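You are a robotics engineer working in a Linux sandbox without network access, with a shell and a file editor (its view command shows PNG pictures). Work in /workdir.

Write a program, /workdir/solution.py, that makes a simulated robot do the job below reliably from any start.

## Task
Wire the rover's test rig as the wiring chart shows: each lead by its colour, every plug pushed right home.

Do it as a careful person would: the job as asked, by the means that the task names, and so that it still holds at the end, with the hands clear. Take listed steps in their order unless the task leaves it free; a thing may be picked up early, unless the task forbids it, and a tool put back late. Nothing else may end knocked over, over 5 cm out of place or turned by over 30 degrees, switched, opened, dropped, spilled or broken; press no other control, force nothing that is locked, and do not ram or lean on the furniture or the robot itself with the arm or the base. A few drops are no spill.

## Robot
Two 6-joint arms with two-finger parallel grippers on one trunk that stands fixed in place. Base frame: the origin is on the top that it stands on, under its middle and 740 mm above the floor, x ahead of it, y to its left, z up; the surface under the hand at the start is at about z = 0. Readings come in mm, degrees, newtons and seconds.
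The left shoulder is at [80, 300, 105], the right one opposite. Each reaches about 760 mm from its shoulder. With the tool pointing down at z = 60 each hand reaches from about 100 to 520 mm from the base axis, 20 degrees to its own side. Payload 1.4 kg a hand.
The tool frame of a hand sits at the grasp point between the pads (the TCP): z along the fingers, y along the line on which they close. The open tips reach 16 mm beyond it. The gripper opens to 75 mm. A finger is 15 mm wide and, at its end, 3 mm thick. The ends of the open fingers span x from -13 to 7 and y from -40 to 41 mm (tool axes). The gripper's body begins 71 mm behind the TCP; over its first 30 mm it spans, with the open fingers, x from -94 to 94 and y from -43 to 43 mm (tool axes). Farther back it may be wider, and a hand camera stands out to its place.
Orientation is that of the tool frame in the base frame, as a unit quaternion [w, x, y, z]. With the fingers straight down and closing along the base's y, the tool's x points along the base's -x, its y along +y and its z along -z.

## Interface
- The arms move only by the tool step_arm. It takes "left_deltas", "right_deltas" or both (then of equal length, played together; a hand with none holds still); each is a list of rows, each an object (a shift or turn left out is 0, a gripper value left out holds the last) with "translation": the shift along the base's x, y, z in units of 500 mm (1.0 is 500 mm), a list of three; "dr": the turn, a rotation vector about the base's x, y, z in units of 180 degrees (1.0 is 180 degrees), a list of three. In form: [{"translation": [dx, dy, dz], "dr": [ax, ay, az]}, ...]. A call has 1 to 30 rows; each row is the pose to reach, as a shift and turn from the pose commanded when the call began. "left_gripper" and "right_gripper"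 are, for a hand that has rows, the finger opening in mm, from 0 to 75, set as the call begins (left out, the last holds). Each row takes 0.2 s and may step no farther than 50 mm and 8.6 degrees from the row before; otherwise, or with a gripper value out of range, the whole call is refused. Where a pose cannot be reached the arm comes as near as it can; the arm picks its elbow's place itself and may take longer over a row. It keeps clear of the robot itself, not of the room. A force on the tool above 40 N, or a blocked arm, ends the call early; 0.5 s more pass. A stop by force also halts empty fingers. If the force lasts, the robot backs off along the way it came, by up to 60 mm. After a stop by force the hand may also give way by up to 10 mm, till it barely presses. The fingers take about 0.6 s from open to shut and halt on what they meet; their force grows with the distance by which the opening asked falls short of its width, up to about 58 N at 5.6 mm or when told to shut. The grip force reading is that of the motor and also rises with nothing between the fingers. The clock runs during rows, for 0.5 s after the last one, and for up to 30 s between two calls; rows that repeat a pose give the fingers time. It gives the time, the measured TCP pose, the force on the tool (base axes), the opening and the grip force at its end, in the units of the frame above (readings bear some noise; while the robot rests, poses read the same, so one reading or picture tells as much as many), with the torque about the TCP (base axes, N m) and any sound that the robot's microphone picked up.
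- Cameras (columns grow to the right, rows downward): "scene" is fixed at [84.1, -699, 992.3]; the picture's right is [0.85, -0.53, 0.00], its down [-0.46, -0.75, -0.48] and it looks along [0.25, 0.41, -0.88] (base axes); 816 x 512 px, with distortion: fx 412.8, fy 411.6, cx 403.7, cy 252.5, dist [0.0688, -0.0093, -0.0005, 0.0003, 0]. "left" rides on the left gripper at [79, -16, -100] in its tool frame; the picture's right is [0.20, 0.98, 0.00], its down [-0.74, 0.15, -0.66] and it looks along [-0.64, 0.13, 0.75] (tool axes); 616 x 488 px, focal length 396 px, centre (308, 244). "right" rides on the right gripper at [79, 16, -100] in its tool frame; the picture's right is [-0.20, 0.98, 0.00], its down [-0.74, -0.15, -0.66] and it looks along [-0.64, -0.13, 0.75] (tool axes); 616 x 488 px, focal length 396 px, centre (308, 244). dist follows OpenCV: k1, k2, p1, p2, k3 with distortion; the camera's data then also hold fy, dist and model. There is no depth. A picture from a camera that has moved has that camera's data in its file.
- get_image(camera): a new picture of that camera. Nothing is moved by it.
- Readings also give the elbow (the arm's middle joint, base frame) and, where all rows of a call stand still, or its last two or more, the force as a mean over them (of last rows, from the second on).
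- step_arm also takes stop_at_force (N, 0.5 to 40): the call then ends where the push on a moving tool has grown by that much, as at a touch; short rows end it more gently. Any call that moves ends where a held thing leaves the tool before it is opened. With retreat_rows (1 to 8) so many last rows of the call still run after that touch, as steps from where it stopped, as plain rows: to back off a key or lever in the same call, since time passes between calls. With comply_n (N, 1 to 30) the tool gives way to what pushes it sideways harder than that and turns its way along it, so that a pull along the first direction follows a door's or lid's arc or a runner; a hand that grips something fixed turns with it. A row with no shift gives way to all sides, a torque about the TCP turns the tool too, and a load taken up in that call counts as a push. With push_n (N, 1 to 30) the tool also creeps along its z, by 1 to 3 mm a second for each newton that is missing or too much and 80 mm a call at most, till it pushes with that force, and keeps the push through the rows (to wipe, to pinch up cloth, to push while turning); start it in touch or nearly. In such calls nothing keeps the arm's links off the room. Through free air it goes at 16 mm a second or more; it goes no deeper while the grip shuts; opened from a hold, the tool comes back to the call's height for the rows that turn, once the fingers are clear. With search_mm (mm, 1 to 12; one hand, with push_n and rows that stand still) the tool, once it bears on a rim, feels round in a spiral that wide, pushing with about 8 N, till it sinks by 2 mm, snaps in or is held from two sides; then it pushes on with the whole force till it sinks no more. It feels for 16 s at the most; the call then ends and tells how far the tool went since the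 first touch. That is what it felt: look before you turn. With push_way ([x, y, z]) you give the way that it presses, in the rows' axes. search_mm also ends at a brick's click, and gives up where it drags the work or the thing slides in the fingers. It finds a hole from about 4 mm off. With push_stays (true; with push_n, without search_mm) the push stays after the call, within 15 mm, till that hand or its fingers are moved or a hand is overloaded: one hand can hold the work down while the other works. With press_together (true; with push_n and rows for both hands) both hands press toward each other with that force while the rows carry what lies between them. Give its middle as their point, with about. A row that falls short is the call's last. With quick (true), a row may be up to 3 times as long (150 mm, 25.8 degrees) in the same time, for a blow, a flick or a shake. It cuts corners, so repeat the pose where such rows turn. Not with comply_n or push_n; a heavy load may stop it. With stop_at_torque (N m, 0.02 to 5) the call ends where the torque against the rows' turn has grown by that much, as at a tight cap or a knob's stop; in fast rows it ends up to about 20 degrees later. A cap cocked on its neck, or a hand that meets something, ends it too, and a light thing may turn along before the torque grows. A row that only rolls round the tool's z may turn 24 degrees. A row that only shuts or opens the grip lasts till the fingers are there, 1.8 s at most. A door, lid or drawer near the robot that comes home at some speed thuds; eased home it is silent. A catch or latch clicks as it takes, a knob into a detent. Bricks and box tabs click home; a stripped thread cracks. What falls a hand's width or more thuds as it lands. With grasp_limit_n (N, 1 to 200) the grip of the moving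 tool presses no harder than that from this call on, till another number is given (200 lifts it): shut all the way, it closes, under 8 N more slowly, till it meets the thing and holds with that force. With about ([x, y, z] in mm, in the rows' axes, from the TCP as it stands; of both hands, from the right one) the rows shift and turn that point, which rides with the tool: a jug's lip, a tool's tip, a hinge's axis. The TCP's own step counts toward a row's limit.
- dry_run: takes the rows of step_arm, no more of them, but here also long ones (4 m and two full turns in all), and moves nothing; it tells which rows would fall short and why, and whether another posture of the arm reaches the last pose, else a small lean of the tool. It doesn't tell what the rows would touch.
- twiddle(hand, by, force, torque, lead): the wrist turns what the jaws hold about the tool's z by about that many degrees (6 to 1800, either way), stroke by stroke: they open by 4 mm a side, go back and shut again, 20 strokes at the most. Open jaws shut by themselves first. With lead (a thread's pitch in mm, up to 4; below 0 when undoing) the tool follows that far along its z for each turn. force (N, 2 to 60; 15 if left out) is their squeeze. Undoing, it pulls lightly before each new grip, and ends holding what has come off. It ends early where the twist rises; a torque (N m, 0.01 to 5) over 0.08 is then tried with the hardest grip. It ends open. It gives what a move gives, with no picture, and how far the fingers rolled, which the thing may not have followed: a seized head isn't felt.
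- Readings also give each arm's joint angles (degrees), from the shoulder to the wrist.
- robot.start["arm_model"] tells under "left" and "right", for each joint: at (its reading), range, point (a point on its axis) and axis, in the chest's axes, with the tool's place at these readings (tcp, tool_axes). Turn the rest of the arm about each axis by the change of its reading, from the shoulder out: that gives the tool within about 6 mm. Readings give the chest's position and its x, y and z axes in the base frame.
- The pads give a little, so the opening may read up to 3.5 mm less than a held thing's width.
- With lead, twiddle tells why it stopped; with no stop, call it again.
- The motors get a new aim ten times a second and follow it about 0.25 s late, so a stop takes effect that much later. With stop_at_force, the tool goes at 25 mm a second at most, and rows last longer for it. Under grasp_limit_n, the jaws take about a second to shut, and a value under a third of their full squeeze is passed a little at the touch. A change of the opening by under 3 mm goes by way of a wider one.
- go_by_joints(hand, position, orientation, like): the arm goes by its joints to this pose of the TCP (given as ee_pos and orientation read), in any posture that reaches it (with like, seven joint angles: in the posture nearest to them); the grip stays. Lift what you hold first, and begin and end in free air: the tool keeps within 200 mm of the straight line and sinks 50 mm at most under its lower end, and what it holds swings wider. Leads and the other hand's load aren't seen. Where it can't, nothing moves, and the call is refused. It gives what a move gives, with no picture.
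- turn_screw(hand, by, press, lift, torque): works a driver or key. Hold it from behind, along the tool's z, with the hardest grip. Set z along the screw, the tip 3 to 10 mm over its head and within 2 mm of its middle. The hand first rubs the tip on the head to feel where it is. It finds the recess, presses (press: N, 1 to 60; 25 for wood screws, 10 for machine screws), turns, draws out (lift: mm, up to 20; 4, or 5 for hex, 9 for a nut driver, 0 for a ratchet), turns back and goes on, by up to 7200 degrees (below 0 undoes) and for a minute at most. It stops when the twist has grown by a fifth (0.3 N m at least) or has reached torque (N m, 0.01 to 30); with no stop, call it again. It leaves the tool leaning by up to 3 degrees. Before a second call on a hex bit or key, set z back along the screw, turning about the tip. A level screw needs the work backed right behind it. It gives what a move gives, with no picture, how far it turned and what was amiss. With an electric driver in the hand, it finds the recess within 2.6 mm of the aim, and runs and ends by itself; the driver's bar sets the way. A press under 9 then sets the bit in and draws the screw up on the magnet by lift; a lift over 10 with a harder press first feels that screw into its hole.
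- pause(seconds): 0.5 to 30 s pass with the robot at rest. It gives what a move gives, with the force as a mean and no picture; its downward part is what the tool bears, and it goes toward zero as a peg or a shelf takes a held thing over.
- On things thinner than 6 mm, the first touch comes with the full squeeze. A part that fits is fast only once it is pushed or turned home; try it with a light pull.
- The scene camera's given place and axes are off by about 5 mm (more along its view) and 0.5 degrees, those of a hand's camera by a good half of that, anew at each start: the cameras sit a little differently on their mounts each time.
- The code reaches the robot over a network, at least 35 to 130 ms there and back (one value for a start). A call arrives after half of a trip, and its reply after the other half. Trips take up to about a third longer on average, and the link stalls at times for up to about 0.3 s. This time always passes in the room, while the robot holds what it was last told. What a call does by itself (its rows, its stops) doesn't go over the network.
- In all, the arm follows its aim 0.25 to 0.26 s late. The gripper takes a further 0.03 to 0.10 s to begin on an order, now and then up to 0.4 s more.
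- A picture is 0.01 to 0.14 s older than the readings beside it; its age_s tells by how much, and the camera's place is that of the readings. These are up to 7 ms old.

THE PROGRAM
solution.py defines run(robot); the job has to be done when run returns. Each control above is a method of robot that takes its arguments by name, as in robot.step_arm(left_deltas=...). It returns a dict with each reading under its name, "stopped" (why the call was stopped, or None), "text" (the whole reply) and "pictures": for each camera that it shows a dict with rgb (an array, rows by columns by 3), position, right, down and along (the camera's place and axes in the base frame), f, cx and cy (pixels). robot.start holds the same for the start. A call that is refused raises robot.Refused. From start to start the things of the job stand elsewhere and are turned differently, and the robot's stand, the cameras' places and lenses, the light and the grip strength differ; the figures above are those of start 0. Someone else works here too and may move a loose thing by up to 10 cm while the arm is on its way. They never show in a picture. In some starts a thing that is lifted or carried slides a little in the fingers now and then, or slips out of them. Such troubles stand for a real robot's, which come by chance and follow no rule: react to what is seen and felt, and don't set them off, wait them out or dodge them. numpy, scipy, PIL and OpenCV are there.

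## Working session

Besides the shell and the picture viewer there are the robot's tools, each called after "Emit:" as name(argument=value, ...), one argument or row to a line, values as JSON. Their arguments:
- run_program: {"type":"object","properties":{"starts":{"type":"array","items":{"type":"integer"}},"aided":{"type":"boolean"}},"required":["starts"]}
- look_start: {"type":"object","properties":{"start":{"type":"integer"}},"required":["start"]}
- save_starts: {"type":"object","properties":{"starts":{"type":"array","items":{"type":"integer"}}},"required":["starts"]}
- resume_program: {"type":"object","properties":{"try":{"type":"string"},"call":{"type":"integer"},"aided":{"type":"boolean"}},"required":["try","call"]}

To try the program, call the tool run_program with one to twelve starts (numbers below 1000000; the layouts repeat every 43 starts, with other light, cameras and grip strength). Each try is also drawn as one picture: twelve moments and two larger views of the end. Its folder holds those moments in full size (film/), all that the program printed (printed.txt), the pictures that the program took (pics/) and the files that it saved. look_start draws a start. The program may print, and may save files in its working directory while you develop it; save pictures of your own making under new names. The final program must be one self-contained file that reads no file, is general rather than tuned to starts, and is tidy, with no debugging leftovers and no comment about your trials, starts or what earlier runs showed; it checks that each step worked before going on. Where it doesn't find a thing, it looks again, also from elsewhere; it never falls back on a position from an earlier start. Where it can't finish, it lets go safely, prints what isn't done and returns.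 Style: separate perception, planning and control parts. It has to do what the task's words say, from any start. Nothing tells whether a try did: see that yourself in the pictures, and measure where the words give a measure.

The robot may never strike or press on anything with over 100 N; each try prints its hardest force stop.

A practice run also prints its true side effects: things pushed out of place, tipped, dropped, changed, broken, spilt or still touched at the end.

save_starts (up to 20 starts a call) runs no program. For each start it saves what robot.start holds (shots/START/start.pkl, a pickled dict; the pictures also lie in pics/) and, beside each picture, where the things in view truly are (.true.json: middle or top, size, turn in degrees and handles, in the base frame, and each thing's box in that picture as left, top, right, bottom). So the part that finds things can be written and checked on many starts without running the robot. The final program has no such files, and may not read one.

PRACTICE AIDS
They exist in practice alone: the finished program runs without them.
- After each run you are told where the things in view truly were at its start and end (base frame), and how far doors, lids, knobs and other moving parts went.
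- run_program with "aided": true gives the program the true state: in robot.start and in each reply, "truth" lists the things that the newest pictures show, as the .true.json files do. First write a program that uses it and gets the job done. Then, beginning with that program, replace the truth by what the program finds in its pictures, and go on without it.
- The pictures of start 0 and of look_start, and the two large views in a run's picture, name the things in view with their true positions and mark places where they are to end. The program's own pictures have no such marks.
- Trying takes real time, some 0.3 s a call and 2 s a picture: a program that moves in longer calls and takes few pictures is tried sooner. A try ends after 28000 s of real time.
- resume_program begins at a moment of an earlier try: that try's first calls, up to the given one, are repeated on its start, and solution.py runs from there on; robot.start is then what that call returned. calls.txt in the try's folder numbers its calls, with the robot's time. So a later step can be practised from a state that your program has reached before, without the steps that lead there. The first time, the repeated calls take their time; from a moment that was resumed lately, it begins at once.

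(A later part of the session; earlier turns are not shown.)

```bash
cd /workdir && cat src/30_view.py src/32_rig.py
```

```text
# ======================================================================================
# Perception: pictures
# ======================================================================================

class View:
    """A hand camera's picture, with the tool's pose and the camera's place on the tool."""

    def __init__(self, picture, side, joints, mount, opening):
        self.rgb = picture["rgb"].astype(np.float32)
        self.grey = self.rgb.mean(axis=2)
        self.smooth = cv2.GaussianBlur(self.rgb, (0, 0), 0.7)
        self.f = picture["f"]
        self.centre = vec(picture["cx"], picture["cy"]) - 0.5
        self.side, self.joints, self.mount, self.opening = side, joints, mount, opening
        self.tool = forward(side, joints)
        self.clear = self._beside_hand()
        self.maps = {}

    @property
    def camera(self):
        return self.tool @ self.mount

    def project(self, points, camera=None):
        seen = (camera or self.camera).local(points)
        return seen[..., :2] / np.maximum(seen[..., 2:], 1) * self.f + self.centre

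    def rays(self, pixels, camera=None):
        flat = (np.asarray(pixels, float) - self.centre) / self.f
        return np.concatenate([flat, np.ones_like(flat[..., :1])], axis=-1) @ (camera or self.camera).R.T

    def on_level(self, pixels, height):
        """Where the pixels' rays meet a level plane."""
        eye, rays = self.camera.p, self.rays(pixels)
        return eye + rays * (height - eye[2]) / np.minimum(rays[..., 2:], -1e-3)

    def sample(self, image, points, camera=None):
        """The image's values at a grid of points; zero outside the picture."""
        pixels = np.clip(self.project(points, camera), -9, 9999).astype(np.float32)
        return cv2.remap(image, pixels[..., 0], pixels[..., 1], cv2.INTER_LINEAR)

    def _beside_hand(self):
        """One where the picture shows the room, zero where it shows the gripper."""
        mask = np.ones(self.grey.shape, np.float32)
        parts = [(FINGER_HULL + vec(0, self.opening / 2, 0)) * vec(1, way, 1) for way in (-1, 1)]
        fingers = [part[rows] for part in parts for rows in ([0, 1, 2, 3, 4, 8], [0, 4, 5, 6, 7, 8, 9])]
        palm = np.array([[8, y, z] for y in (-70, 70) for z in (-63, -95)], float)
        for part in fingers + [palm]:
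            outline = np.clip(self.project(part, self.mount), -2000, 2000).astype(np.int32)
            cv2.fillConvexPoly(mask, cv2.convexHull(outline), 0)
        return mask


def grid(first, second, height=0.):
    """Level points in rows of `second` and columns of `first`."""
    a, b = np.meshgrid(first, second)
    return np.stack([a, b, np.full_like(a, height, dtype=float)], axis=-1)


def peaks(score, radius, count, least):
    """Columns and rows of the highest local maxima."""
    tops = (score >= cv2.dilate(score, np.ones((2 * radius + 1,) * 2, np.uint8))) & (score > least)
    rows, cols = np.nonzero(tops)
    best = np.argsort(-score[rows, cols])[:count]
    return list(zip(cols[best], rows[best]))


def fine_peak(score, col, row):
    """A peak's column and row to a fraction of a cell."""
    def vertex(three):
        if len(three) < 3:
            return 0
        return np.clip(0.5 * (three[0] - three[2]) / (three[0] - 2 * three[1] + three[2] - 1e-9), -1, 1)
    return vec(col + vertex(score[row, max(col - 1, 0):col + 2]), row + vertex(score[max(row - 1, 0):row + 2, col]))


def measure_mount(view):
    """The camera's true place on the tool, from the open fingers' tips; None if they do not stand out."""
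    across, along = np.arange(-12, 12, 0.2), np.arange(14, -14, -0.2)
    tips, pixels = [], []
    for way in (-1, 1):
        tip = (FINGER_APEX + vec(0, view.opening / 2, 0)) * vec(1, way, 1)
        points = tip + grid(across, along)[..., [2, 0, 1]]
        patch = view.sample(view.rgb.max(axis=2), points, view.mount)
        finger = patch < (np.median(patch) + np.percentile(patch[-20:], 10)) / 2
        _, parts = cv2.connectedComponents(finger.astype(np.uint8))
        finger = parts == np.argmax(np.bincount(parts[-1][finger[-1]], minlength=1))
        widths = finger.sum(axis=1) * 0.2
        top = len(widths) - int(np.argmax(widths[::-1] < 1))
        if not (10 < top < len(widths) - 21 and 1.2 < widths[top + 5] < 4.5 and 2.2 < widths[top + 20] < 7):
            return None
        tips.append(tip)
        pixels.append(view.project(points[top, int(np.nonzero(finger[top + 5])[0].mean())], view.mount))
    fit = least_squares(lambda shift: np.r_[
        (view.project(tips, view.mount.shifted(shift)) - pixels).ravel(), shift / 6], ORIGIN)
    return view.mount.shifted(fit.x) if fit.cost < 6 else None


# ======================================================================================
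# Perception: the rig
# ======================================================================================
# The rig's frame lies on the table under the hub's middle socket: x along the hub from A
# to E, y from the hub to the devices.

TOP = 39.5
PLATE_TOP = 15.5
PLATE_HALF, PLATE_FRONT, PLATE_BACK = 170, -41, 160
HUB_HALF, HUB_FRONT, HUB_BACK = 95, -28, 15
SOCKETS = np.array([[(i - 2) * pitch, row, TOP] for pitch, row in ((36, 0), (66, 82)) for i in range(5)])
SOCKET_NAMES = ("A", "B", "C", "D", "E", "LEFT MOTOR", "RANGE SENSOR", "TILT SENSOR", "LIGHT STRIP", "RIGHT MOTOR")
LABELS = np.array([s + vec(0, -17, 0) for s in SOCKETS[:5]]
                  + [s + vec(half, -17, 0) for s in SOCKETS[5:] for half in (-9, 9)])
MARKS = np.vstack([SOCKETS, LABELS])
RING_RADIUS = 2.55
CELL = 0.5
LABEL_GRID = grid(np.arange(-9, 9.1, CELL), np.arange(-8, 8.1, CELL))


def ring_score(grey):
    """How much each cell of a top view looks like the middle of a socket's bright ring."""
    def mean(image, weights):
        return cv2.filter2D(image, -1, (weights / weights.sum()).astype(np.float32))
    cells = grid(*[np.arange(-7, 7.1, CELL)] * 2)
    radius, angle = np.linalg.norm(cells, axis=2), angle_of(cells[..., 1], cells[..., 0])
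    light = np.log(grey + 12)
    contrasts = []
    for middle in range(0, 360, 45):
        sector = np.clip(1 - np.abs(wrap(angle - middle)) / 45, 0, 1)
        contrasts.append(mean(light, sector * np.exp(-((radius - RING_RADIUS) / 0.5) ** 2))
                         - mean(light, sector * np.exp(-((radius - 4.6) / 0.7) ** 2)))
    around = 1. * ((radius > 4.3) & (radius < 6.5))
    clutter = np.sqrt(np.maximum(mean(light ** 2, around) - mean(light, around) ** 2, 0))
    return np.sort(contrasts, axis=0)[:4].mean(axis=0) - 2 * clutter


def ring_middle(view, rig, spot):
    """A ring's middle in the rig's frame, refined from a spot near it."""
    cells = grid(*[np.arange(-30, 31) * 0.2] * 2)
    radius = np.linalg.norm(cells, axis=2)[8:-8, 8:-8]
    ring = np.exp(-((radius - RING_RADIUS) / 0.55) ** 2) - 0.5 * np.exp(-((radius - 3.8) / 0.55) ** 2)
    light = np.log(view.sample(view.grey, rig.at(spot + cells)) + 12)
    match = cv2.matchTemplate(light, (ring - ring.mean()).astype(np.float32), cv2.TM_CCORR)
    return spot + np.r_[(fine_peak(match, *cv2.minMaxLoc(match)[3]) - 8) * 0.2, 0]


def consensus(candidates, tolerance):
    """The largest set of (mark, spot) candidates that one shift, turn and slight scaling explains."""
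    if len(candidates) < 3:
        return []
    index = np.array([mark for mark, _ in candidates])
    model = MARKS[index, 0] + 1j * MARKS[index, 1]
    seen = np.array([complex(*spot[:2]) for _, spot in candidates])
    a, b = np.nonzero(np.triu(np.abs(model[:, None] - model) > 30))
    factor = (seen[b] - seen[a]) / (model[b] - model[a])
    sound = (np.abs(np.abs(factor) - 1) < 0.15) & (np.abs(np.angle(factor, deg=True)) < 50)
    if not sound.any():
        return []
    miss = np.abs(seen[a[sound], None] + factor[sound, None] * (model - model[a[sound], None]) - seen)
    best = miss[np.argmax(np.clip(1 - (miss / tolerance) ** 2, 0, 1).sum(axis=1))]
    return list({index[i]: candidates[i] for i in np.argsort(-best) if best[i] < tolerance}.values())


class RigMarks:
    """Finds the socket rings, and the printed labels once it has seen them."""

    def __init__(self):
        self.labels = {}

    def learn(self, view, rig):
        """Keep each label's look from the sharpest picture that shows it whole."""
        for i, middle in enumerate(LABELS):
            points = rig.at(middle + LABEL_GRID)
            if view.sample(view.clear, points).min() < 1:
                continue
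            area = abs(cv2.contourArea(view.project(points[[0, 0, -1, -1], [0, -1, -1, 0]]).astype(np.float32)))
            if area > self.labels.get(i, (0, None))[0]:
                self.labels[i] = area, view.sample(view.grey, points)

    def find(self, view, rig, reach):
        """The marks seen within `reach` of where they are expected: their indices and pixels."""
        us, vs = np.arange(-165 - reach, 165 + reach, CELL), np.arange(-32 - reach, 95 + reach, CELL)
        cells = grid(us, vs, TOP)
        grey, clear = (view.sample(image, rig.at(cells)) for image in (view.grey, view.clear))
        rings = [cells[row, col] for col, row in peaks(ring_score(grey) * (clear > 0.99), 8, 20, 0.05)]
        candidates = [(i, spot) for i, socket in enumerate(SOCKETS) for spot in rings if norm(spot - socket) < reach]
        half = np.array(LABEL_GRID.shape[1::-1]) // 2
        for i, (_, label) in self.labels.items():
            middle = np.round((LABELS[i, :2] - cells[0, 0, :2]) / CELL).astype(int)
            low = middle - half - int(reach / CELL)
            high = middle + half + int(reach / CELL) + 1
            match = cv2.matchTemplate(grey[low[1]:high[1], low[0]:high[0]], label, cv2.TM_CCOEFF_NORMED)
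            for col, row in peaks(match, 8, 1 if reach < 20 else 4, 0.8 if reach < 20 else 0.6):
                spot = cells[0, 0] + np.r_[(fine_peak(match, col, row) + low + half) * CELL, 0]
                if view.sample(view.clear, rig.at(spot + LABEL_GRID)).mean() > 0.97:
                    candidates.append((len(SOCKETS) + i, spot))
        found = consensus(candidates, 2 if reach < 20 else 5)
        spots = [ring_middle(view, rig, spot) if i < len(SOCKETS) else spot for i, spot in found]
        return np.array([i for i, _ in found], int), view.project(rig.at(np.reshape(spots, (-1, 3))))


class Calibration:
    """A Kalman filter over the rig's pose and over what lies between each arm's readings and its tool."""

    OFFSET, SLACK, FOOT_SHIFT, FOOT_TURN, TOOL_SHIFT, TOOL_TURN = (
        slice(0, 6), slice(6, 12), slice(12, 15), slice(15, 18), slice(18, 21), slice(21, 24))
    ARM_SPREAD = np.r_[2, 1.5, 2, 2.5, 2.5, 3, [0.22] * 6, [5] * 3, [0.7] * 3, [2.5] * 3, [0.4] * 3]
    RIG_SPREAD = vec(150, 150, 30)
    ARM = {"left": np.arange(3, 27), "right": np.arange(27, 51)}
    PIXEL_NOISE = 0.3

    def __init__(self):
        self.state = np.zeros(51)
        self.covariance = np.diag(np.r_[self.RIG_SPREAD, self.ARM_SPREAD, self.ARM_SPREAD] ** 2)
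        self.last_joints = {side: np.zeros(6) for side in SIDES}

    @property
    def rig(self):
        return self._rig(self.state)

    def guess_rig(self, pose):
        self.state[:3] = pose.p[0], pose.p[1], heading(pose.R[:, 0])

    def tool(self, side, joints, state=None):
        """The tool's true pose at these joint readings."""
        foot, offset, tool = self._errors(side, self.state if state is None else state)
        return foot @ forward(side, joints + offset) @ tool

    def joints(self, side, pose):
        """The joint readings at which the tool truly has this pose, or None."""
        foot, offset, tool = self._errors(side, self.state)
        q = inverse(side, foot.inverse() @ pose @ tool.inverse())
        return None if q is None else q - offset

    def update(self, view, marks, pixels, rig_moved=False):
        """Take in the marks seen in a picture; tell whether they made sense."""
        used = np.r_[0, 1, 2, self.ARM[view.side]]
        state, covariance = self._aged(view, rig_moved)

        def predict(x):
            camera = self.tool(view.side, view.joints, x) @ view.mount
            return view.project(self._rig(x).at(MARKS[marks]), camera).ravel()

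        x, noise = state.copy(), np.full(2 * len(marks), self.PIXEL_NOISE)
        for step in range(5):
            expected = predict(x)
            miss = pixels.ravel() - expected
            if step > 1:
                noise = self.PIXEL_NOISE * np.maximum(1, np.linalg.norm(miss.reshape(-1, 2), axis=1) / 0.6).repeat(2)
            slope = np.zeros((len(miss), len(x)))
            slope[:, used] = np.array([(predict(x + 0.01 * np.eye(len(x))[i]) - expected) / 0.01 for i in used]).T
            gain = covariance @ slope.T @ np.linalg.inv(slope @ covariance @ slope.T + np.diag(noise ** 2))
            x = state + gain @ (miss + slope @ (x - state))
        change = (x - state)[used]
        surprise = change @ np.linalg.solve(covariance[np.ix_(used, used)], change)
        if np.median(np.abs(pixels.ravel() - predict(x))) > 1 or surprise > 150:
            return False
        self.state, self.covariance = x, covariance - gain @ slope @ covariance
        self.last_joints[view.side] = view.joints
        return True

    def _aged(self, view, rig_moved):
        """The estimate before a picture: the joints' slack is drawn anew as they move, and the rig may creep."""
        slack = self.ARM[view.side][self.SLACK]
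        kept = np.ones(len(self.state))
        kept[slack] = 0.9 * np.exp(-np.abs(view.joints - self.last_joints[view.side]) / 2)
        fresh = np.zeros(len(self.state))
        fresh[slack] = (1 - kept[slack] ** 2) * self.ARM_SPREAD[self.SLACK] ** 2
        fresh[:3] = (self.RIG_SPREAD if rig_moved else vec(0.3, 0.3, 0.1)) ** 2
        return self.state * kept, self.covariance * np.outer(kept, kept) + np.diag(fresh)

    @staticmethod
    def _rig(state):
        return Pose(vec(state[0], state[1], 0), rot_z(state[2]))

    def _errors(self, side, state):
        x = state[self.ARM[side]]
        foot = Pose.placing(FOOT[side], FOOT[side] + x[self.FOOT_SHIFT], rot(x[self.FOOT_TURN]))
        return foot, x[self.OFFSET] + x[self.SLACK], Pose(x[self.TOOL_SHIFT], rot(x[self.TOOL_TURN]))
```

```bash
cd /workdir && cat src/34_plugs.py src/35_held.py src/36_chart.py
```

```text
# ======================================================================================
# Perception: loose plugs
# ======================================================================================
# Places on a plug are told by their distance behind the body's front face.

COLOURS = ("red", "green", "blue", "yellow", "white")
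PIN_LENGTH, PIN_RADIUS, BODY_RADIUS = 14, 1.75, 6
GRIP_SPOT = 16
OUTLINE = (((0, 6), (25, 6), (28, 4.5)), ((28, 3.6), (36, 2.55)), ((36, 1.65), (46, 1.65)))
AROUND = np.stack([cos(np.arange(0, 360, 10)), sin(np.arange(0, 360, 10))], axis=1)


@dataclass(eq=False)
class Plug:
    """Where a plug is to be gripped, and the way its pin points."""
    colour: str
    middle: np.ndarray
    axis: np.ndarray
    score: float = 0.

    def point(self, behind):
        return self.middle + np.multiply.outer(GRIP_SPOT - np.asarray(behind, float), self.axis)

    @property
    def tip(self):
        return self.point(-PIN_LENGTH)

    @property
    def yaw(self):
        return heading(self.axis)

    @property
    def dip(self):
        return float(np.degrees(np.arcsin(np.clip(-self.axis[2], -1, 1))))

    @property
    def lowest(self):
        rim = self.point([0, 25])[:, 2].min() - BODY_RADIUS * cos(self.dip)
        return min(rim, self.point(PIN_RADIUS - PIN_LENGTH)[2] - PIN_RADIUS)


def plug_axis(yaw, dip):
    return level(yaw) * cos(dip) - UP * sin(dip)


def ramp(values, low, high):
    return np.clip((values - low) / (high - low), 0, 1)


def surroundings(view):
    """The picture with small things and the gripper painted over."""
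    small, clear = (cv2.resize(image, None, fx=0.25, fy=0.25, interpolation=cv2.INTER_AREA)
                    for image in (view.rgb, view.clear))
    hidden = cv2.dilate((clear < 1).astype(np.uint8), np.ones((3, 3)))
    filled = cv2.inpaint(small.astype(np.uint8), hidden, 3, cv2.INPAINT_TELEA)
    return cv2.resize(cv2.medianBlur(filled, 19), view.grey.shape[::-1]).astype(np.float32)


def colour_map(view, colour):
    """How surely each pixel shows this colour; white is what stands out in blue from its surroundings."""
    if colour not in view.maps:
        red, green, blue = np.log(cv2.GaussianBlur(view.rgb, (0, 0), 0.7) + 6).transpose(2, 0, 1)
        ground_red, _, ground_blue = np.log(surroundings(view) + 6).transpose(2, 0, 1)
        shade = np.clip(ground_red - ground_blue - 0.55, 0, 0.45)
        red, blue = red - 0.3 * shade, blue + 0.7 * shade
        if colour == "red":
            share = ramp(red - green, 0.42, 0.8)
        elif colour == "green":
            share = ramp(green - np.maximum(red, blue), 0.02, 0.22)
        elif colour == "blue":
            share = ramp(blue - red, 0, 0.3) * ramp(blue - green, 0, 0.12)
        elif colour == "yellow":
            share = ramp(green - blue, 0.8, 1.2) * ramp(red - green, -0.15, 0) * ramp(red - green, 0.65, 0.5)
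        else:
            cooler = blue - red - shade - np.minimum(ground_blue - ground_red, -0.4)
            share = (ramp(blue - 0.7 * shade - ground_blue, 0.06, 0.26) * ramp(cooler, 0.02, 0.12)
                     * ramp(blue - red, 0.3, 0.1))
        view.maps[colour] = (share * view.clear).astype(np.float32)
    return view.maps[colour]


def outline_distance(view, plug, pixels):
    """Each pixel's distance outside the plug's outline, in pixels."""
    camera = view.camera
    first = unit(np.cross(plug.axis, camera.p - plug.middle))
    spokes = np.array([ORIGIN, first, np.cross(plug.axis, first)])
    way = unit(np.diff(view.project([plug.middle, plug.middle + first], camera), axis=0)[0])
    normals = AROUND @ np.array([way, [-way[1], way[0]]])
    along = pixels @ normals.T
    distances = []
    for part in OUTLINE:
        behind, radius = np.array(part, float).T
        circles = view.project(plug.point(behind)[:, None] + spokes * radius[:, None, None], camera) @ normals.T
        extent = circles[:, 0] + np.hypot(circles[:, 1] - circles[:, 0], circles[:, 2] - circles[:, 0])
        distances.append((along - extent.max(axis=0)).max(axis=1))
    return np.min(distances, axis=0)


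def pixels_round(view, plug):
    """The pixels on and near a plug that the gripper does not hide, and the step between them."""
    scale = view.f / norm(plug.middle - view.camera.p)
    ends, step = view.project(plug.point([-4, 46])), max(1, int(scale))
    low = np.maximum(ends.min(axis=0) - 12 * scale, 0)
    high = np.minimum(ends.max(axis=0) + 12 * scale, view.grey.shape[::-1])
    pixels = grid(*[np.arange(int(a), int(b), step) for a, b in zip(low, high)])[..., :2].reshape(-1, 2).astype(int)
    pixels = pixels[view.clear[pixels[:, 1], pixels[:, 0]] > 0]
    return pixels[outline_distance(view, plug, pixels) < 4 * scale], step


def shows(view, plug):
    return view.sample(view.clear, plug.point([[-3, 4, 12, 20, 28, 36]])).min() > 0.5


def likeness(view, plug):
    """How well a picture's colours fill the plug's outline and no more, up to 1; 0 if it is partly hidden."""
    if not shows(view, plug):
        return 0.
    pixels, _ = pixels_round(view, plug)
    inside = outline_distance(view, plug, pixels) < 0
    seen = colour_map(view, plug.colour)[pixels[:, 1], pixels[:, 0]]
    return float(seen[inside].sum() / (inside.sum() + seen[~inside].sum()))


def fit_plug(views, plug, ground, tethered, height_doubt):
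    """Fit a plug that rests on the ground to its pictures; the last picture is trusted to be placed right."""
    spots = [pixels_round(view, plug) for view in views]
    seen = [colour_map(view, plug.colour)[pixels[:, 1], pixels[:, 0]] for view, (pixels, _) in zip(views, spots)]
    dip, dip_doubt = (30, 20) if tethered else (0, 2.5)

    def moved(x):
        return Plug(plug.colour, plug.middle + x[:3], plug_axis(plug.yaw + x[3], plug.dip + x[4]))

    def misfit(x):
        trial, slips = moved(x), np.r_[x[6:], 0, 0].reshape(-1, 2)
        parts = [[(trial.lowest - ground) / height_doubt, (trial.dip - dip) / dip_doubt, x[5] / 0.6], x[6:] / 4]
        for view, (pixels, step), colours, slip in zip(views, spots, seen, slips):
            inside = 0.5 - 0.5 * np.tanh((outline_distance(view, trial, pixels + slip) + x[5]) / 1.5)
            parts.append(0.4 * step * (inside - colours))
        return np.concatenate(parts)

    fitted = moved(least_squares(misfit, np.zeros(4 + 2 * len(views)), max_nfev=15, ftol=1e-3).x)
    fitted.score = likeness(views[-1], fitted)
    return fitted


def rough_plug(view, colour, pixel, ground, tethered):
    """The best of many ways to lay a plug through a pixel, and its score."""
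    colours = cv2.GaussianBlur(colour_map(view, colour), (0, 0), 1)
    inner = [(s, w) for s in (2, 8, 14, 20, 24) for w in (-4, 0, 4)] + [(s, 0) for s in (29, 33, 37, 41, 45)]
    outer = [(s, w) for s in (0, 8, 16, 24, 32, 38) for w in (-9, 9)] + [(s, w) for s in (-8, -13) for w in (-4, 0, 4)]
    behind, aside = np.array(inner + outer, float).T
    weights = np.r_[np.ones(len(inner)) / len(inner), -np.ones(len(outer)) / len(outer)]
    plugs = []
    for dip in (0, 20, 40) if tethered else (0,):
        height = ground - Plug(colour, ORIGIN, plug_axis(0, dip)).lowest
        spot = view.on_level(pixel, height)
        plugs += [Plug(colour, spot + level(yaw) * shift, plug_axis(yaw, dip))
                  for yaw in range(0, 360, 12) for shift in (-12, -7, -2, 3)]
    eye = view.camera.p
    points = np.array([p.point(behind) + np.outer(aside, unit(np.cross(p.axis, eye - p.middle))) for p in plugs])
    scores = view.sample(colours, points) @ weights
    return plugs[int(np.argmax(scores))], scores.max()


def find_plugs(view, colour, ground_at, tethered, height_doubt):
    """The loose plugs of a colour in a picture, best first.

    `ground_at` gives the height that a plug would rest on at a place, or None where none can lie.
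    """
    blob = cv2.morphologyEx((colour_map(view, colour) > 0.5).astype(np.uint8), cv2.MORPH_CLOSE, np.ones((3, 3)))
    thickness = cv2.GaussianBlur(cv2.distanceTransform(blob, cv2.DIST_L2, 5), (0, 0), 1)
    found, tried = [], []
    for col, row in peaks(thickness, 6, 40, 2):
        spot = view.on_level((col, row), BODY_RADIUS)
        distance, ground = norm(spot - view.camera.p), ground_at(spot)
        if ground is None or distance > 600 or not 3.2 < thickness[row, col] * distance / view.f < 11:
            continue
        if any(norm(spot - other) < 12 for other in tried):
            continue
        tried.append(spot)
        plug, score = rough_plug(view, colour, (col, row), ground, tethered)
        if score < 0.45:
            continue
        found.append(fit_plug([view], plug, ground, tethered, height_doubt))
    found.sort(key=lambda plug: -plug.score)
    return [plug for i, plug in enumerate(found)
            if plug.score > 0.62 and all(norm(plug.middle - other.middle) > 14 for other in found[:i])]


# ======================================================================================
# Perception: a plug in the hand
# ======================================================================================
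# A held plug is told in the tool's frame. Its slant is the angle from the fingers to its pin,
# above zero toward the camera.

GRIP_POINT = vec(1, 0, 10.5)      # between the pads
TIP_BALL = PIN_RADIUS - PIN_LENGTH
# Edges as the camera sees them from behind: place, radius, angle round from the camera's side, and kind.
FLANK, RIM, BALL = range(3)
EDGES = np.array([(s, r, way * 90, FLANK) for way in (-1, 1) for s, r in
                  [(s, 6) for s in range(2, 25, 3)] + [(31, 3.2), (33, 2.95), (35, 2.7), (-11, 1.75), (-9, 1.75)]]
                 + [(0.8, 6, angle, RIM) for angle in range(-66, 67, 11)]
                 + [(28, 4.5, angle, RIM) for angle in (-110, -60, -30, 0, 30, 60, 110)]
                 + [(36, 2.55, angle, RIM) for angle in (-120, -40, 0, 40, 120)]
                 + [(TIP_BALL, PIN_RADIUS, angle, BALL) for angle in (-55, -30, -10, 10, 30, 55)])


def slant_of(held):
    return float(angle_of(held.axis[0], held.axis[2]))


def grip_spot(held):
    """How far behind its front the pads hold a plug."""
    return GRIP_SPOT + (held.middle - GRIP_POINT) @ held.axis


def edge_pixels(view, middles, axes):
    """For each of many placings of a plug in the hand, pixels on its edges and the normals there."""
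    def units(vectors):
        return vectors / np.linalg.norm(vectors, axis=-1, keepdims=True)
    behind, radius, angle, kind = EDGES.T[:, :, None]
    axis = axes[:, None]
    centres = middles[:, None] + (GRIP_SPOT - behind) * axis
    sight = units(centres - view.mount.p)
    aside = units(np.cross(sight, axis))
    spindle = np.where(kind == BALL, sight, axis)
    radial = cos(angle) * np.cross(aside, spindle) + sin(angle) * aside
    points = centres + radius * radial
    pixels = view.project(points, view.mount)
    ways = units(view.project(points + 0.1 * np.where(kind == FLANK, axis, np.cross(spindle, radial)), view.mount) - pixels)
    return pixels, ways[..., ::-1] * vec(1, -1)


def edge_strength(views, pixels, normals, step):
    """The change of colour across edges at these pixels, as a mean over pictures."""
    def change(view):
        near, far = (cv2.remap(view.smooth, (pixels + way * step * normals).astype(np.float32), None, cv2.INTER_LINEAR)
                     for way in (-1, 1))
        return np.linalg.norm(far - near, axis=-1)
    return np.mean([change(view) for view in views], axis=0)


def edge_match(view, held):
    """How strongly a picture shows the edges of a held plug."""
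    return np.minimum(edge_strength([view], *edge_pixels(view, held.middle[None], held.axis[None]), 0.7), 30).mean()


def fit_held(views, colour, pivot, slants):
    """A plug that sits alike in all these pictures, its axis near the pivot; its score is the share of edges seen."""
    def placed(x):
        slant, along, aside, skew = np.atleast_2d(x).T[:, :, None]
        axes = sin(slant) * vec(1, 0, 0) + cos(slant) * UP + sin(skew) * vec(0, 1, 0)
        return pivot + along * axes + aside * vec(0, 1, 0), axes

    tries = np.array(list(product(slants, np.arange(-14, 14, 0.7), (-1, -0.5, 0, 0.5, 1), [0])))
    scores = np.minimum(edge_strength(views, *edge_pixels(views[0], *placed(tries)), 1.5), 40).mean(axis=1)
    x = tries[np.argmax(scores)]
    for reach in (3, 2, 1.5, 1.5):
        (pixels,), (normals,) = edge_pixels(views[0], *placed(x))
        offsets = np.linspace(-reach, reach, 31)
        profiles = edge_strength(views, pixels + offsets[:, None, None] * normals, normals, 0.7)
        best = offsets[profiles.argmax(axis=0)]
        weights = ramp(profiles.max(axis=0), 4, 20) * (np.abs(best) < reach)

        def misfit(x):
            misses = ((edge_pixels(views[0], *placed(x))[0][0] - pixels) * normals).sum(axis=1) - best
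            return np.r_[weights * misses / 0.6, x[2:]]
        x = least_squares(misfit, x, loss="soft_l1").x
    (middle,), (axis,) = placed(x)
    return Plug(colour, middle, unit(axis), float((weights * (np.abs(best) < 1.2)).mean()))


CHART_HALF, CHART_HEIGHT = 210, 280
```

```bash
cd /workdir && cat src/50_room.py src/52_planner.py
```

```text
# ======================================================================================
# Planning: the room
# ======================================================================================

LEAD_LENGTH = 292                 # from one plug's grip spot to the other's
ARCH_TOP = 170
ROOM_LEFT, ROOM_BACK = 600, 725   # the side wall from the rig's middle, the back wall from the robot
GRIP_OPENING = 28
RIG_BOXES = ([((-PLATE_HALF, PLATE_FRONT, 0), (PLATE_HALF, PLATE_BACK, PLATE_TOP)),
              ((-HUB_HALF, HUB_FRONT, 0), (HUB_HALF, HUB_BACK, TOP))]
             + [((u - 23, 54, 0), (u + 23, 150, 43)) for u in SOCKETS[5:, 0]])
FINGER_BALLS = np.array([[2, 1, 13, 3], [-5, 1, 13, 3], [-4, 2, 0, 7], [-18, 2, -3, 8], [-4, 4, -18, 10],
                         [-32, 3, -15, 9], [-46, 4, -27, 11], [-8, 9, -42, 15], [-60, 5, -40, 13]], float)
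PARKED_ARM = np.array([[(-100, -100, 0), (100, 100, 450)], [(0, -85, 230), (350, 85, 450)]], float)
HAND_BALLS = np.array([[x, y, -76, 24] for x in (-74, -42, -10) for y in (-22, 22)] + [[-44, 0, -120, 48]], float)


def box_distances(points, boxes):
    """Each point's distance from the nearest of some boxes, below zero inside."""
    low, high = np.array(boxes, float).transpose(1, 0, 2)
    beyond = np.maximum(low - points[:, None], points[:, None] - high)
    return (np.linalg.norm(np.maximum(beyond, 0), axis=2) + np.minimum(beyond.max(axis=2), 0)).min(axis=1)


def post_distances(points, foot, radius, height):
    out, over = np.linalg.norm(points[:, :2] - foot[:2], axis=1) - radius, points[:, 2] - height
    return np.hypot(np.maximum(out, 0), np.maximum(over, 0)) + np.minimum(np.maximum(out, over), 0)


class Room:
    """What stands on the table, as far as it is known."""

    def __init__(self, calibration):
        self.calibration = calibration
        self.chart = None
        self.seated = {}
        self.plugs = {colour: [] for colour in COLOURS}

    @property
    def rig(self):
        return self.calibration.rig

    def anchor(self, colour):
        """The socket that holds this lead, or None."""
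        return next((socket for socket, held in self.seated.items() if held == colour), None)

    def ground_at(self, spot):
        """The height of what a loose plug would rest on; None where there is no room for one."""
        u, v, _ = local = self.rig.local(spot)
        if box_distances(local[None], RIG_BOXES[1:])[0] < 0 or self._chart_distances(spot[None])[0] < 5:
            return None
        if spot[0] > ROOM_BACK or spot[1] > self.rig.p[1] + ROOM_LEFT + 30:
            return None
        return PLATE_TOP if abs(u) < PLATE_HALF and PLATE_FRONT < v < PLATE_BACK else 0.

    def in_sight(self, eye, spot):
        points = np.linspace(eye, spot + 5 * UP, 50)
        return min(self._chart_distances(points).min(), self._rig_distances(points, 1).min()) > 0

    def distances(self, points):
        """How far points are from the rig with its seated plugs, the chart, the walls and the robot's feet."""
        return np.min([self._rig_distances(points), self._chart_distances(points) - 12,
                       self.rig.p[1] + ROOM_LEFT - points[:, 1], ROOM_BACK - points[:, 0],
                       post_distances(points, ORIGIN, 55, 80), post_distances(points, ORIGIN, 30, 900),
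                       *[post_distances(points, FOOT[side], 36, 150) for side in SIDES]], axis=0)

    def balls(self, side, q):
        """The hand and the arm as balls: their middles and radii."""
        fingers = FINGER_BALLS + vec(0, GRIP_OPENING / 2, 0, 0)
        camera = vec(86, 17 * MIRROR[side], -108, 26)
        hand = np.vstack([fingers, fingers * vec(1, -1, 1, 1), HAND_BALLS, camera])
        _, elbow, knuckle, wrist = skeleton(side, q)[0]
        middles = np.vstack([self.calibration.tool(side, q).at(hand[:, :3]), elbow, knuckle, wrist])
        return middles, np.r_[hand[:, 3], 55, 50, 45]

    def clearance(self, side, q, in_passing=False):
        """The gap round an arm. In passing, it also stays over the leads on the table and on the rig."""
        middles, radii = self.balls(side, q)
        other_arm = PARKED_ARM + FOOT[side] * vec(1, -1, 1)
        gaps = np.minimum(self.distances(middles), box_distances(middles, other_arm)) - radii
        gaps = np.minimum(gaps, middles[:, 2] - radii + np.where(radii < 20, 20, 0))
        if in_passing:
            gaps = np.minimum(gaps, middles[:, 2] - radii - 15)
            if self.seated:
                ends = SOCKETS[list(self.seated)]
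                arches = [(ends.min(axis=0) - 15, np.r_[ends.max(axis=0)[:2] + 15, ARCH_TOP])]
                gaps = np.minimum(gaps, box_distances(self.rig.local(middles), arches) - radii)
        return float(gaps.min())

    def crowding(self, colour, spot):
        """How far a spot is from the other loose leads."""
        points = [np.linspace(ends[0].tip, ends[-1].tip if len(ends) > 1 else ends[0].point(200), 60)
                  for other, ends in self.plugs.items() if other != colour and ends]
        return np.linalg.norm(np.vstack(points)[:, :2] - spot[:2], axis=1).min() if points else np.inf

    def _rig_distances(self, points, first_box=0):
        plugs = [(SOCKETS[i] - 7, SOCKETS[i] + vec(7, 7, 38)) for i in self.seated]
        return box_distances(self.rig.local(points), RIG_BOXES[first_box:] + plugs)

    def _chart_distances(self, points):
        if self.chart is None:
            return box_distances(self.rig.local(points), [((-300, 200, 0), (300, 450, 270))])
        return box_distances(self.chart.local(points), [((-CHART_HALF, 0, -80), (CHART_HALF, 190, CHART_HEIGHT))])


# ======================================================================================
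# Planning: poses and ways
# ======================================================================================
# A plug is picked up at a slant well below zero, and swivelled in the grip till the camera
# sees its pin and a hand that is tilted a little holds it upright.

WORK_SLANTS = (-4, 36)
PIVOT = vec(3, 0, 10.5)           # where a swivelled plug's axis passes between the pads
SWIVEL_RADIUS, LAST_LEAN = 26, 20


@dataclass
class Grasp:
    side: str
    tilt: float
    pin_away: bool
    for_work: bool = True
    cost: float = 0.

    def pose(self, plug):
        return Pose.placing(GRIP_POINT, plug.middle, hand_axes(plug.yaw + (0 if self.pin_away else 180), self.tilt))

    def slant(self, plug):
        return self.tilt + (plug.dip - 90 if self.pin_away else 90 - plug.dip)


@dataclass
class Swivel:
    """The hand's way round a pin that bears on the foot of an upright face of the rig.

    The hand first goes ahead till the plug is nearly upright, and then tilts about the plug.
    """
    corner: np.ndarray
    yaw: float
    slant: float
    last_tilt: float

    def poses(self):
        first_lean = np.clip(-10 - self.slant, LAST_LEAN + 5, 50)
        first_tilt = self.slant + first_lean
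        stages = ([(lean, first_tilt) for lean in np.arange(first_lean, LAST_LEAN + 3, -8)]
                  + [(LAST_LEAN, tilt) for tilt in np.linspace(first_tilt, self.last_tilt, 7)])
        tip = self.corner - level(self.yaw) * PIN_RADIUS + UP * 5.5
        return [Pose.placing(PIVOT, tip - SWIVEL_RADIUS * plug_axis(self.yaw, 90 - lean), hand_axes(self.yaw, tilt))
                for lean, tilt in stages]


class Planner:
    """Chooses poses and ways that the arms can take. A little chance makes a second try differ from the first."""

    def __init__(self, room):
        self.room, self.calibration = room, room.calibration
        self.chance = np.random.default_rng(0)

    def joints(self, side, pose, gap=2., in_passing=False):
        """The joint readings for a pose that the arm can take with this gap round it, else None."""
        q = self.calibration.joints(side, pose)
        if q is None or min((q - JOINT_MIN).min(), (JOINT_MAX - q).min()) < 3.5 or q[2] < 25:
            return None
        if norm(skeleton(side, q)[0][3, :2] - FOOT[side][:2]) < 45:
            return None
        return q if self.room.clearance(side, q, in_passing) >= gap else None

    def can(self, side, *poses):
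        return all(self.joints(side, pose) is not None for pose in poses)

    def cheapest(self, options, allowed, dither=0.3):
        """The cheapest of some (cost, option) pairs that is allowed, or None."""
        ranked = sorted(options, key=lambda option: option[0] + dither * self.chance.random())
        return next((option for _, option in ranked if allowed(option)), None)

    @staticmethod
    def aloft(q):
        """The joints of the arm drawn up and in, facing the way it does."""
        return vec(q[0], -2, 72, 80, 90, q[5])

    def route(self, side, start, goal):
        """Joint waypoints for an empty hand, over everything."""
        up, down = (self.raised(side, q, (120, 80, 40)) for q in (start, goal))
        return self._freest(side, start, goal, [
            [], [up], [down], [up, down], [up, self.aloft(goal), down], [up, self.aloft(start), down],
            [up, self.aloft(start), self.aloft(goal), down]])

    def towing_route(self, side, start, goal):
        """Joint waypoints for a hand that tows a lead: low, and round the rig's front if need be."""
        up, down = (self.raised(side, q, (60, 40, 20)) for q in (start, goal))
        halfway = self.calibration.tool(side, (up + down) / 2)
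        detours = [self.joints(side, Pose(self.room.rig.at(vec(u, v, 95)), halfway.R))
                   for u, v in sorted(product((-190, -120, 120, 190), (-70, -110)),
                                      key=lambda spot: norm(self.room.rig.at(vec(*spot, 95)) - halfway.p))[:4]]
        return self._freest(side, start, goal, [[up, down]] + [[up, q, down] for q in detours if q is not None])

    def raised(self, side, q, rises):
        """The joints of the tool raised by the first of these rises that the arm allows, tilting it if need be."""
        pose = self.calibration.tool(side, q)
        tries = (self.joints(side, Pose(pose.p + UP * rise, pose.R @ rot_y(tilt)), -20)
                 for rise in rises for tilt in (0, -8, 8, -16, 16))
        return next((higher for higher in tries if higher is not None), q)

    def _freest(self, side, start, goal, detours):
        """The first way that leaves as much room as its ends do, else the roomiest."""
        def room_left(way):
            points = np.vstack([np.linspace(a, b, 2 + int(np.abs(b - a).max() / 4)) for a, b in zip(way, way[1:])])
            return min(weight * (self.room.clearance(side, q, passing) - needs[passing])
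                       for q in points for passing, weight in ((False, 10), (True, 1)))

        needs = {passing: min(15, *[self.room.clearance(side, q, passing) - 2 for q in (start, goal)])
                 for passing in (False, True)}
        ways = [[start, *between, goal] for between in detours]
        return (next((way for way in ways if room_left(way) >= 0), None) or max(ways, key=room_left))[1:]

    def viewpoint(self, side, mount, spot, distance, facing=None, lowest=50):
        """A pose whose camera sees a spot beyond the fingertips, from about this far and as steeply as can be."""
        sight = mount.R @ unit(vec(0, -0.3, 1))
        ahead = heading(spot - FOOT[side]) if facing is None else facing
        options = [(abs(np.log(far)) * 5 + abs(tilt) / 14 + abs(turn) / (70 if facing is None else 25),
                    Pose.placing(mount.p + sight * distance * far, spot, hand_axes(ahead + turn, tilt)))
                   for far in (0.8, 1, 1.2, 1.5) for tilt in (-10, 0, 10, 20, 30, 42, 54)
                   for turn in (0, -25, 25, -50, 50, -80, 80, -120, 120, 180)]
        return self.cheapest(options, lambda pose: (
            pose.p[2] > lowest and self.joints(side, pose, 12, True) is not None
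            and self.room.in_sight(pose.at(mount.p), spot)))

    def grasp(self, side, plug, for_work, ways=(True, False)):
        """The best way for an arm to pick a plug up, or None. For work, its pin must point away from the camera."""
        best_tilt = 33 if plug.dip < 15 else 0
        options = []
        for pin_away, tilt in product((True,) if for_work else ways, (-18, -9, 0, 9, 18, 26, 33, 40)):
            grasp = Grasp(side, tilt, pin_away, for_work)
            grasp.cost = abs(tilt - (best_tilt if for_work else 5)) / (10 if for_work else 30)
            if not for_work or grasp.slant(plug) > -74:
                options.append((grasp.cost, grasp))

        def allowed(grasp):
            pose = grasp.pose(plug)
            return self.can(side, *[pose.shifted(UP * rise) for rise in (0, 50)])
        return self.cheapest(options, allowed)

    def regrasp(self, grasp, plug):
        """The same kind of grasp, for a plug that is now known better."""
        return self.grasp(grasp.side, plug, grasp.for_work, (grasp.pin_away,))

    def swivel(self, side, colour, spot, slant):
        """Where a plug that is held at this slant near a spot is best swivelled."""
        rig, anchor = self.room.rig, self.room.anchor(colour)
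        faces = ([(vec(u, PLATE_FRONT, 0), 90) for u in (-150, -135, -120, 120, 135, 150)]
                 + [(vec(u, HUB_FRONT, PLATE_TOP + 3), 90) for u in range(-72, 73, 18)]
                 + [(vec(-way * PLATE_HALF, v, 0), 90 - 90 * way) for way in (-1, 1) for v in (-20, 10)])
        options = []
        for (corner, facing), turn, tilt in product(faces, (0, -15, 15), (38, 32, 26)):
            swivel = Swivel(rig.at(corner), heading(rig.R[:, 0]) + facing + turn, slant, tilt)
            stretch = 0 if anchor is None else max(0, norm(corner - SOCKETS[anchor]) - 110)
            cost = norm(swivel.corner - spot) / 120 + stretch / 25 + abs(turn) / 15 + (38 - tilt) / 8
            options.append((cost, swivel))

        def allowed(swivel):
            poses = swivel.poses()
            return self.can(side, poses[0].shifted(UP * 40), poses[0], poses[-4], poses[-1], poses[-1].shifted(UP * 25))
        return self.cheapest(options, allowed)

    def upright(self, side, mount, held, socket):
        """Tool axes that hold a plug upright over a socket, with room to spare and the rig's marks in sight."""
        rig = self.room.rig
        hole = rig.at(SOCKETS[socket])
        options = []
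        for turn, lean in product(range(-75, 76, 15), (0, -3, 3)):
            axes = hand_axes(heading(rig.R[:, 1]) + turn, slant_of(held) + lean)
            seen = (Pose.placing(held.tip, hole, axes) @ mount).local(rig.at(MARKS))
            in_sight = (np.abs(seen[:, :2] / seen[:, 2:] + vec(0, 0.2)) < vec(0.68, 0.36)).all(axis=1).sum()
            twist = abs(wrap(heading(rig.R[:, 1]) + turn - heading(hole - FOOT[side])))
            options.append((abs(turn) / 40 + twist / 60 + abs(lean) + max(0, 8 - in_sight) / 4, axes))
        return self.cheapest(options, lambda axes: self.can(
            side, *[Pose.placing(held.tip, hole + UP * rise, axes) for rise in (-PIN_LENGTH, 5, 30)]))

    def relay(self, worker, ends):
        """For a lead that the worker cannot take: which end to move, how, and where to lay it."""
        rig = self.room.rig
        options = []
        for side, end in product(SIDES, ends):
            grasp = self.grasp(side, end, False)
            if grasp is None:
                continue
            other = next((e for e in ends if e is not end), None)
            tail = other.middle if other else end.point(GRIP_SPOT + LEAD_LENGTH)
            wing = np.sign(rig.local(end.middle)[0])
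            for u, v, yaw in product(range(230, 500, 45), range(-190, 260, 45), range(0, 360, 20)):
                laid = Plug(end.colour, rig.at(vec(wing * u, v, BODY_RADIUS)), level(yaw))
                back = tail - laid.middle
                dragged = Plug(end.colour, laid.middle + unit(back) * min(norm(back), LEAD_LENGTH), unit(back))
                cost = (grasp.cost + norm(laid.middle - end.middle) / 150 + abs(wrap(yaw - heading(-back))) / 30
                        + max(0, LEAD_LENGTH - 20 - norm(back)) / 40 + (u - 230) / 300
                        + max(0, 20 - self.room.crowding(end.colour, end.middle)) / 8)
                options.append((cost, (end, grasp, laid, dragged if norm(back) > LEAD_LENGTH + 40 else None)))

        def handy(plug):
            further = Plug(plug.colour, plug.middle + 25 * unit(plug.middle - FOOT[worker]) * vec(1, 1, 0), plug.axis)
            turned = [Plug(plug.colour, plug.middle, level(plug.yaw + turn)) for turn in (-20, 20)]
            return (self.room.crowding(plug.colour, plug.middle) > 35 and all(
                self.can(worker, Grasp(worker, 30, True).pose(p).shifted(UP * 30)) for p in [further] + turned))

        def allowed(option):
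            _, grasp, laid, dragged = option
            pose = grasp.pose(laid)
            return (self.can(grasp.side, pose, pose.shifted(UP * 50)) and self.room.distances(laid.tip[None])[0] > 25
                    and (handy(laid) or dragged is not None and handy(dragged)))
        return self.cheapest(options, allowed)
```

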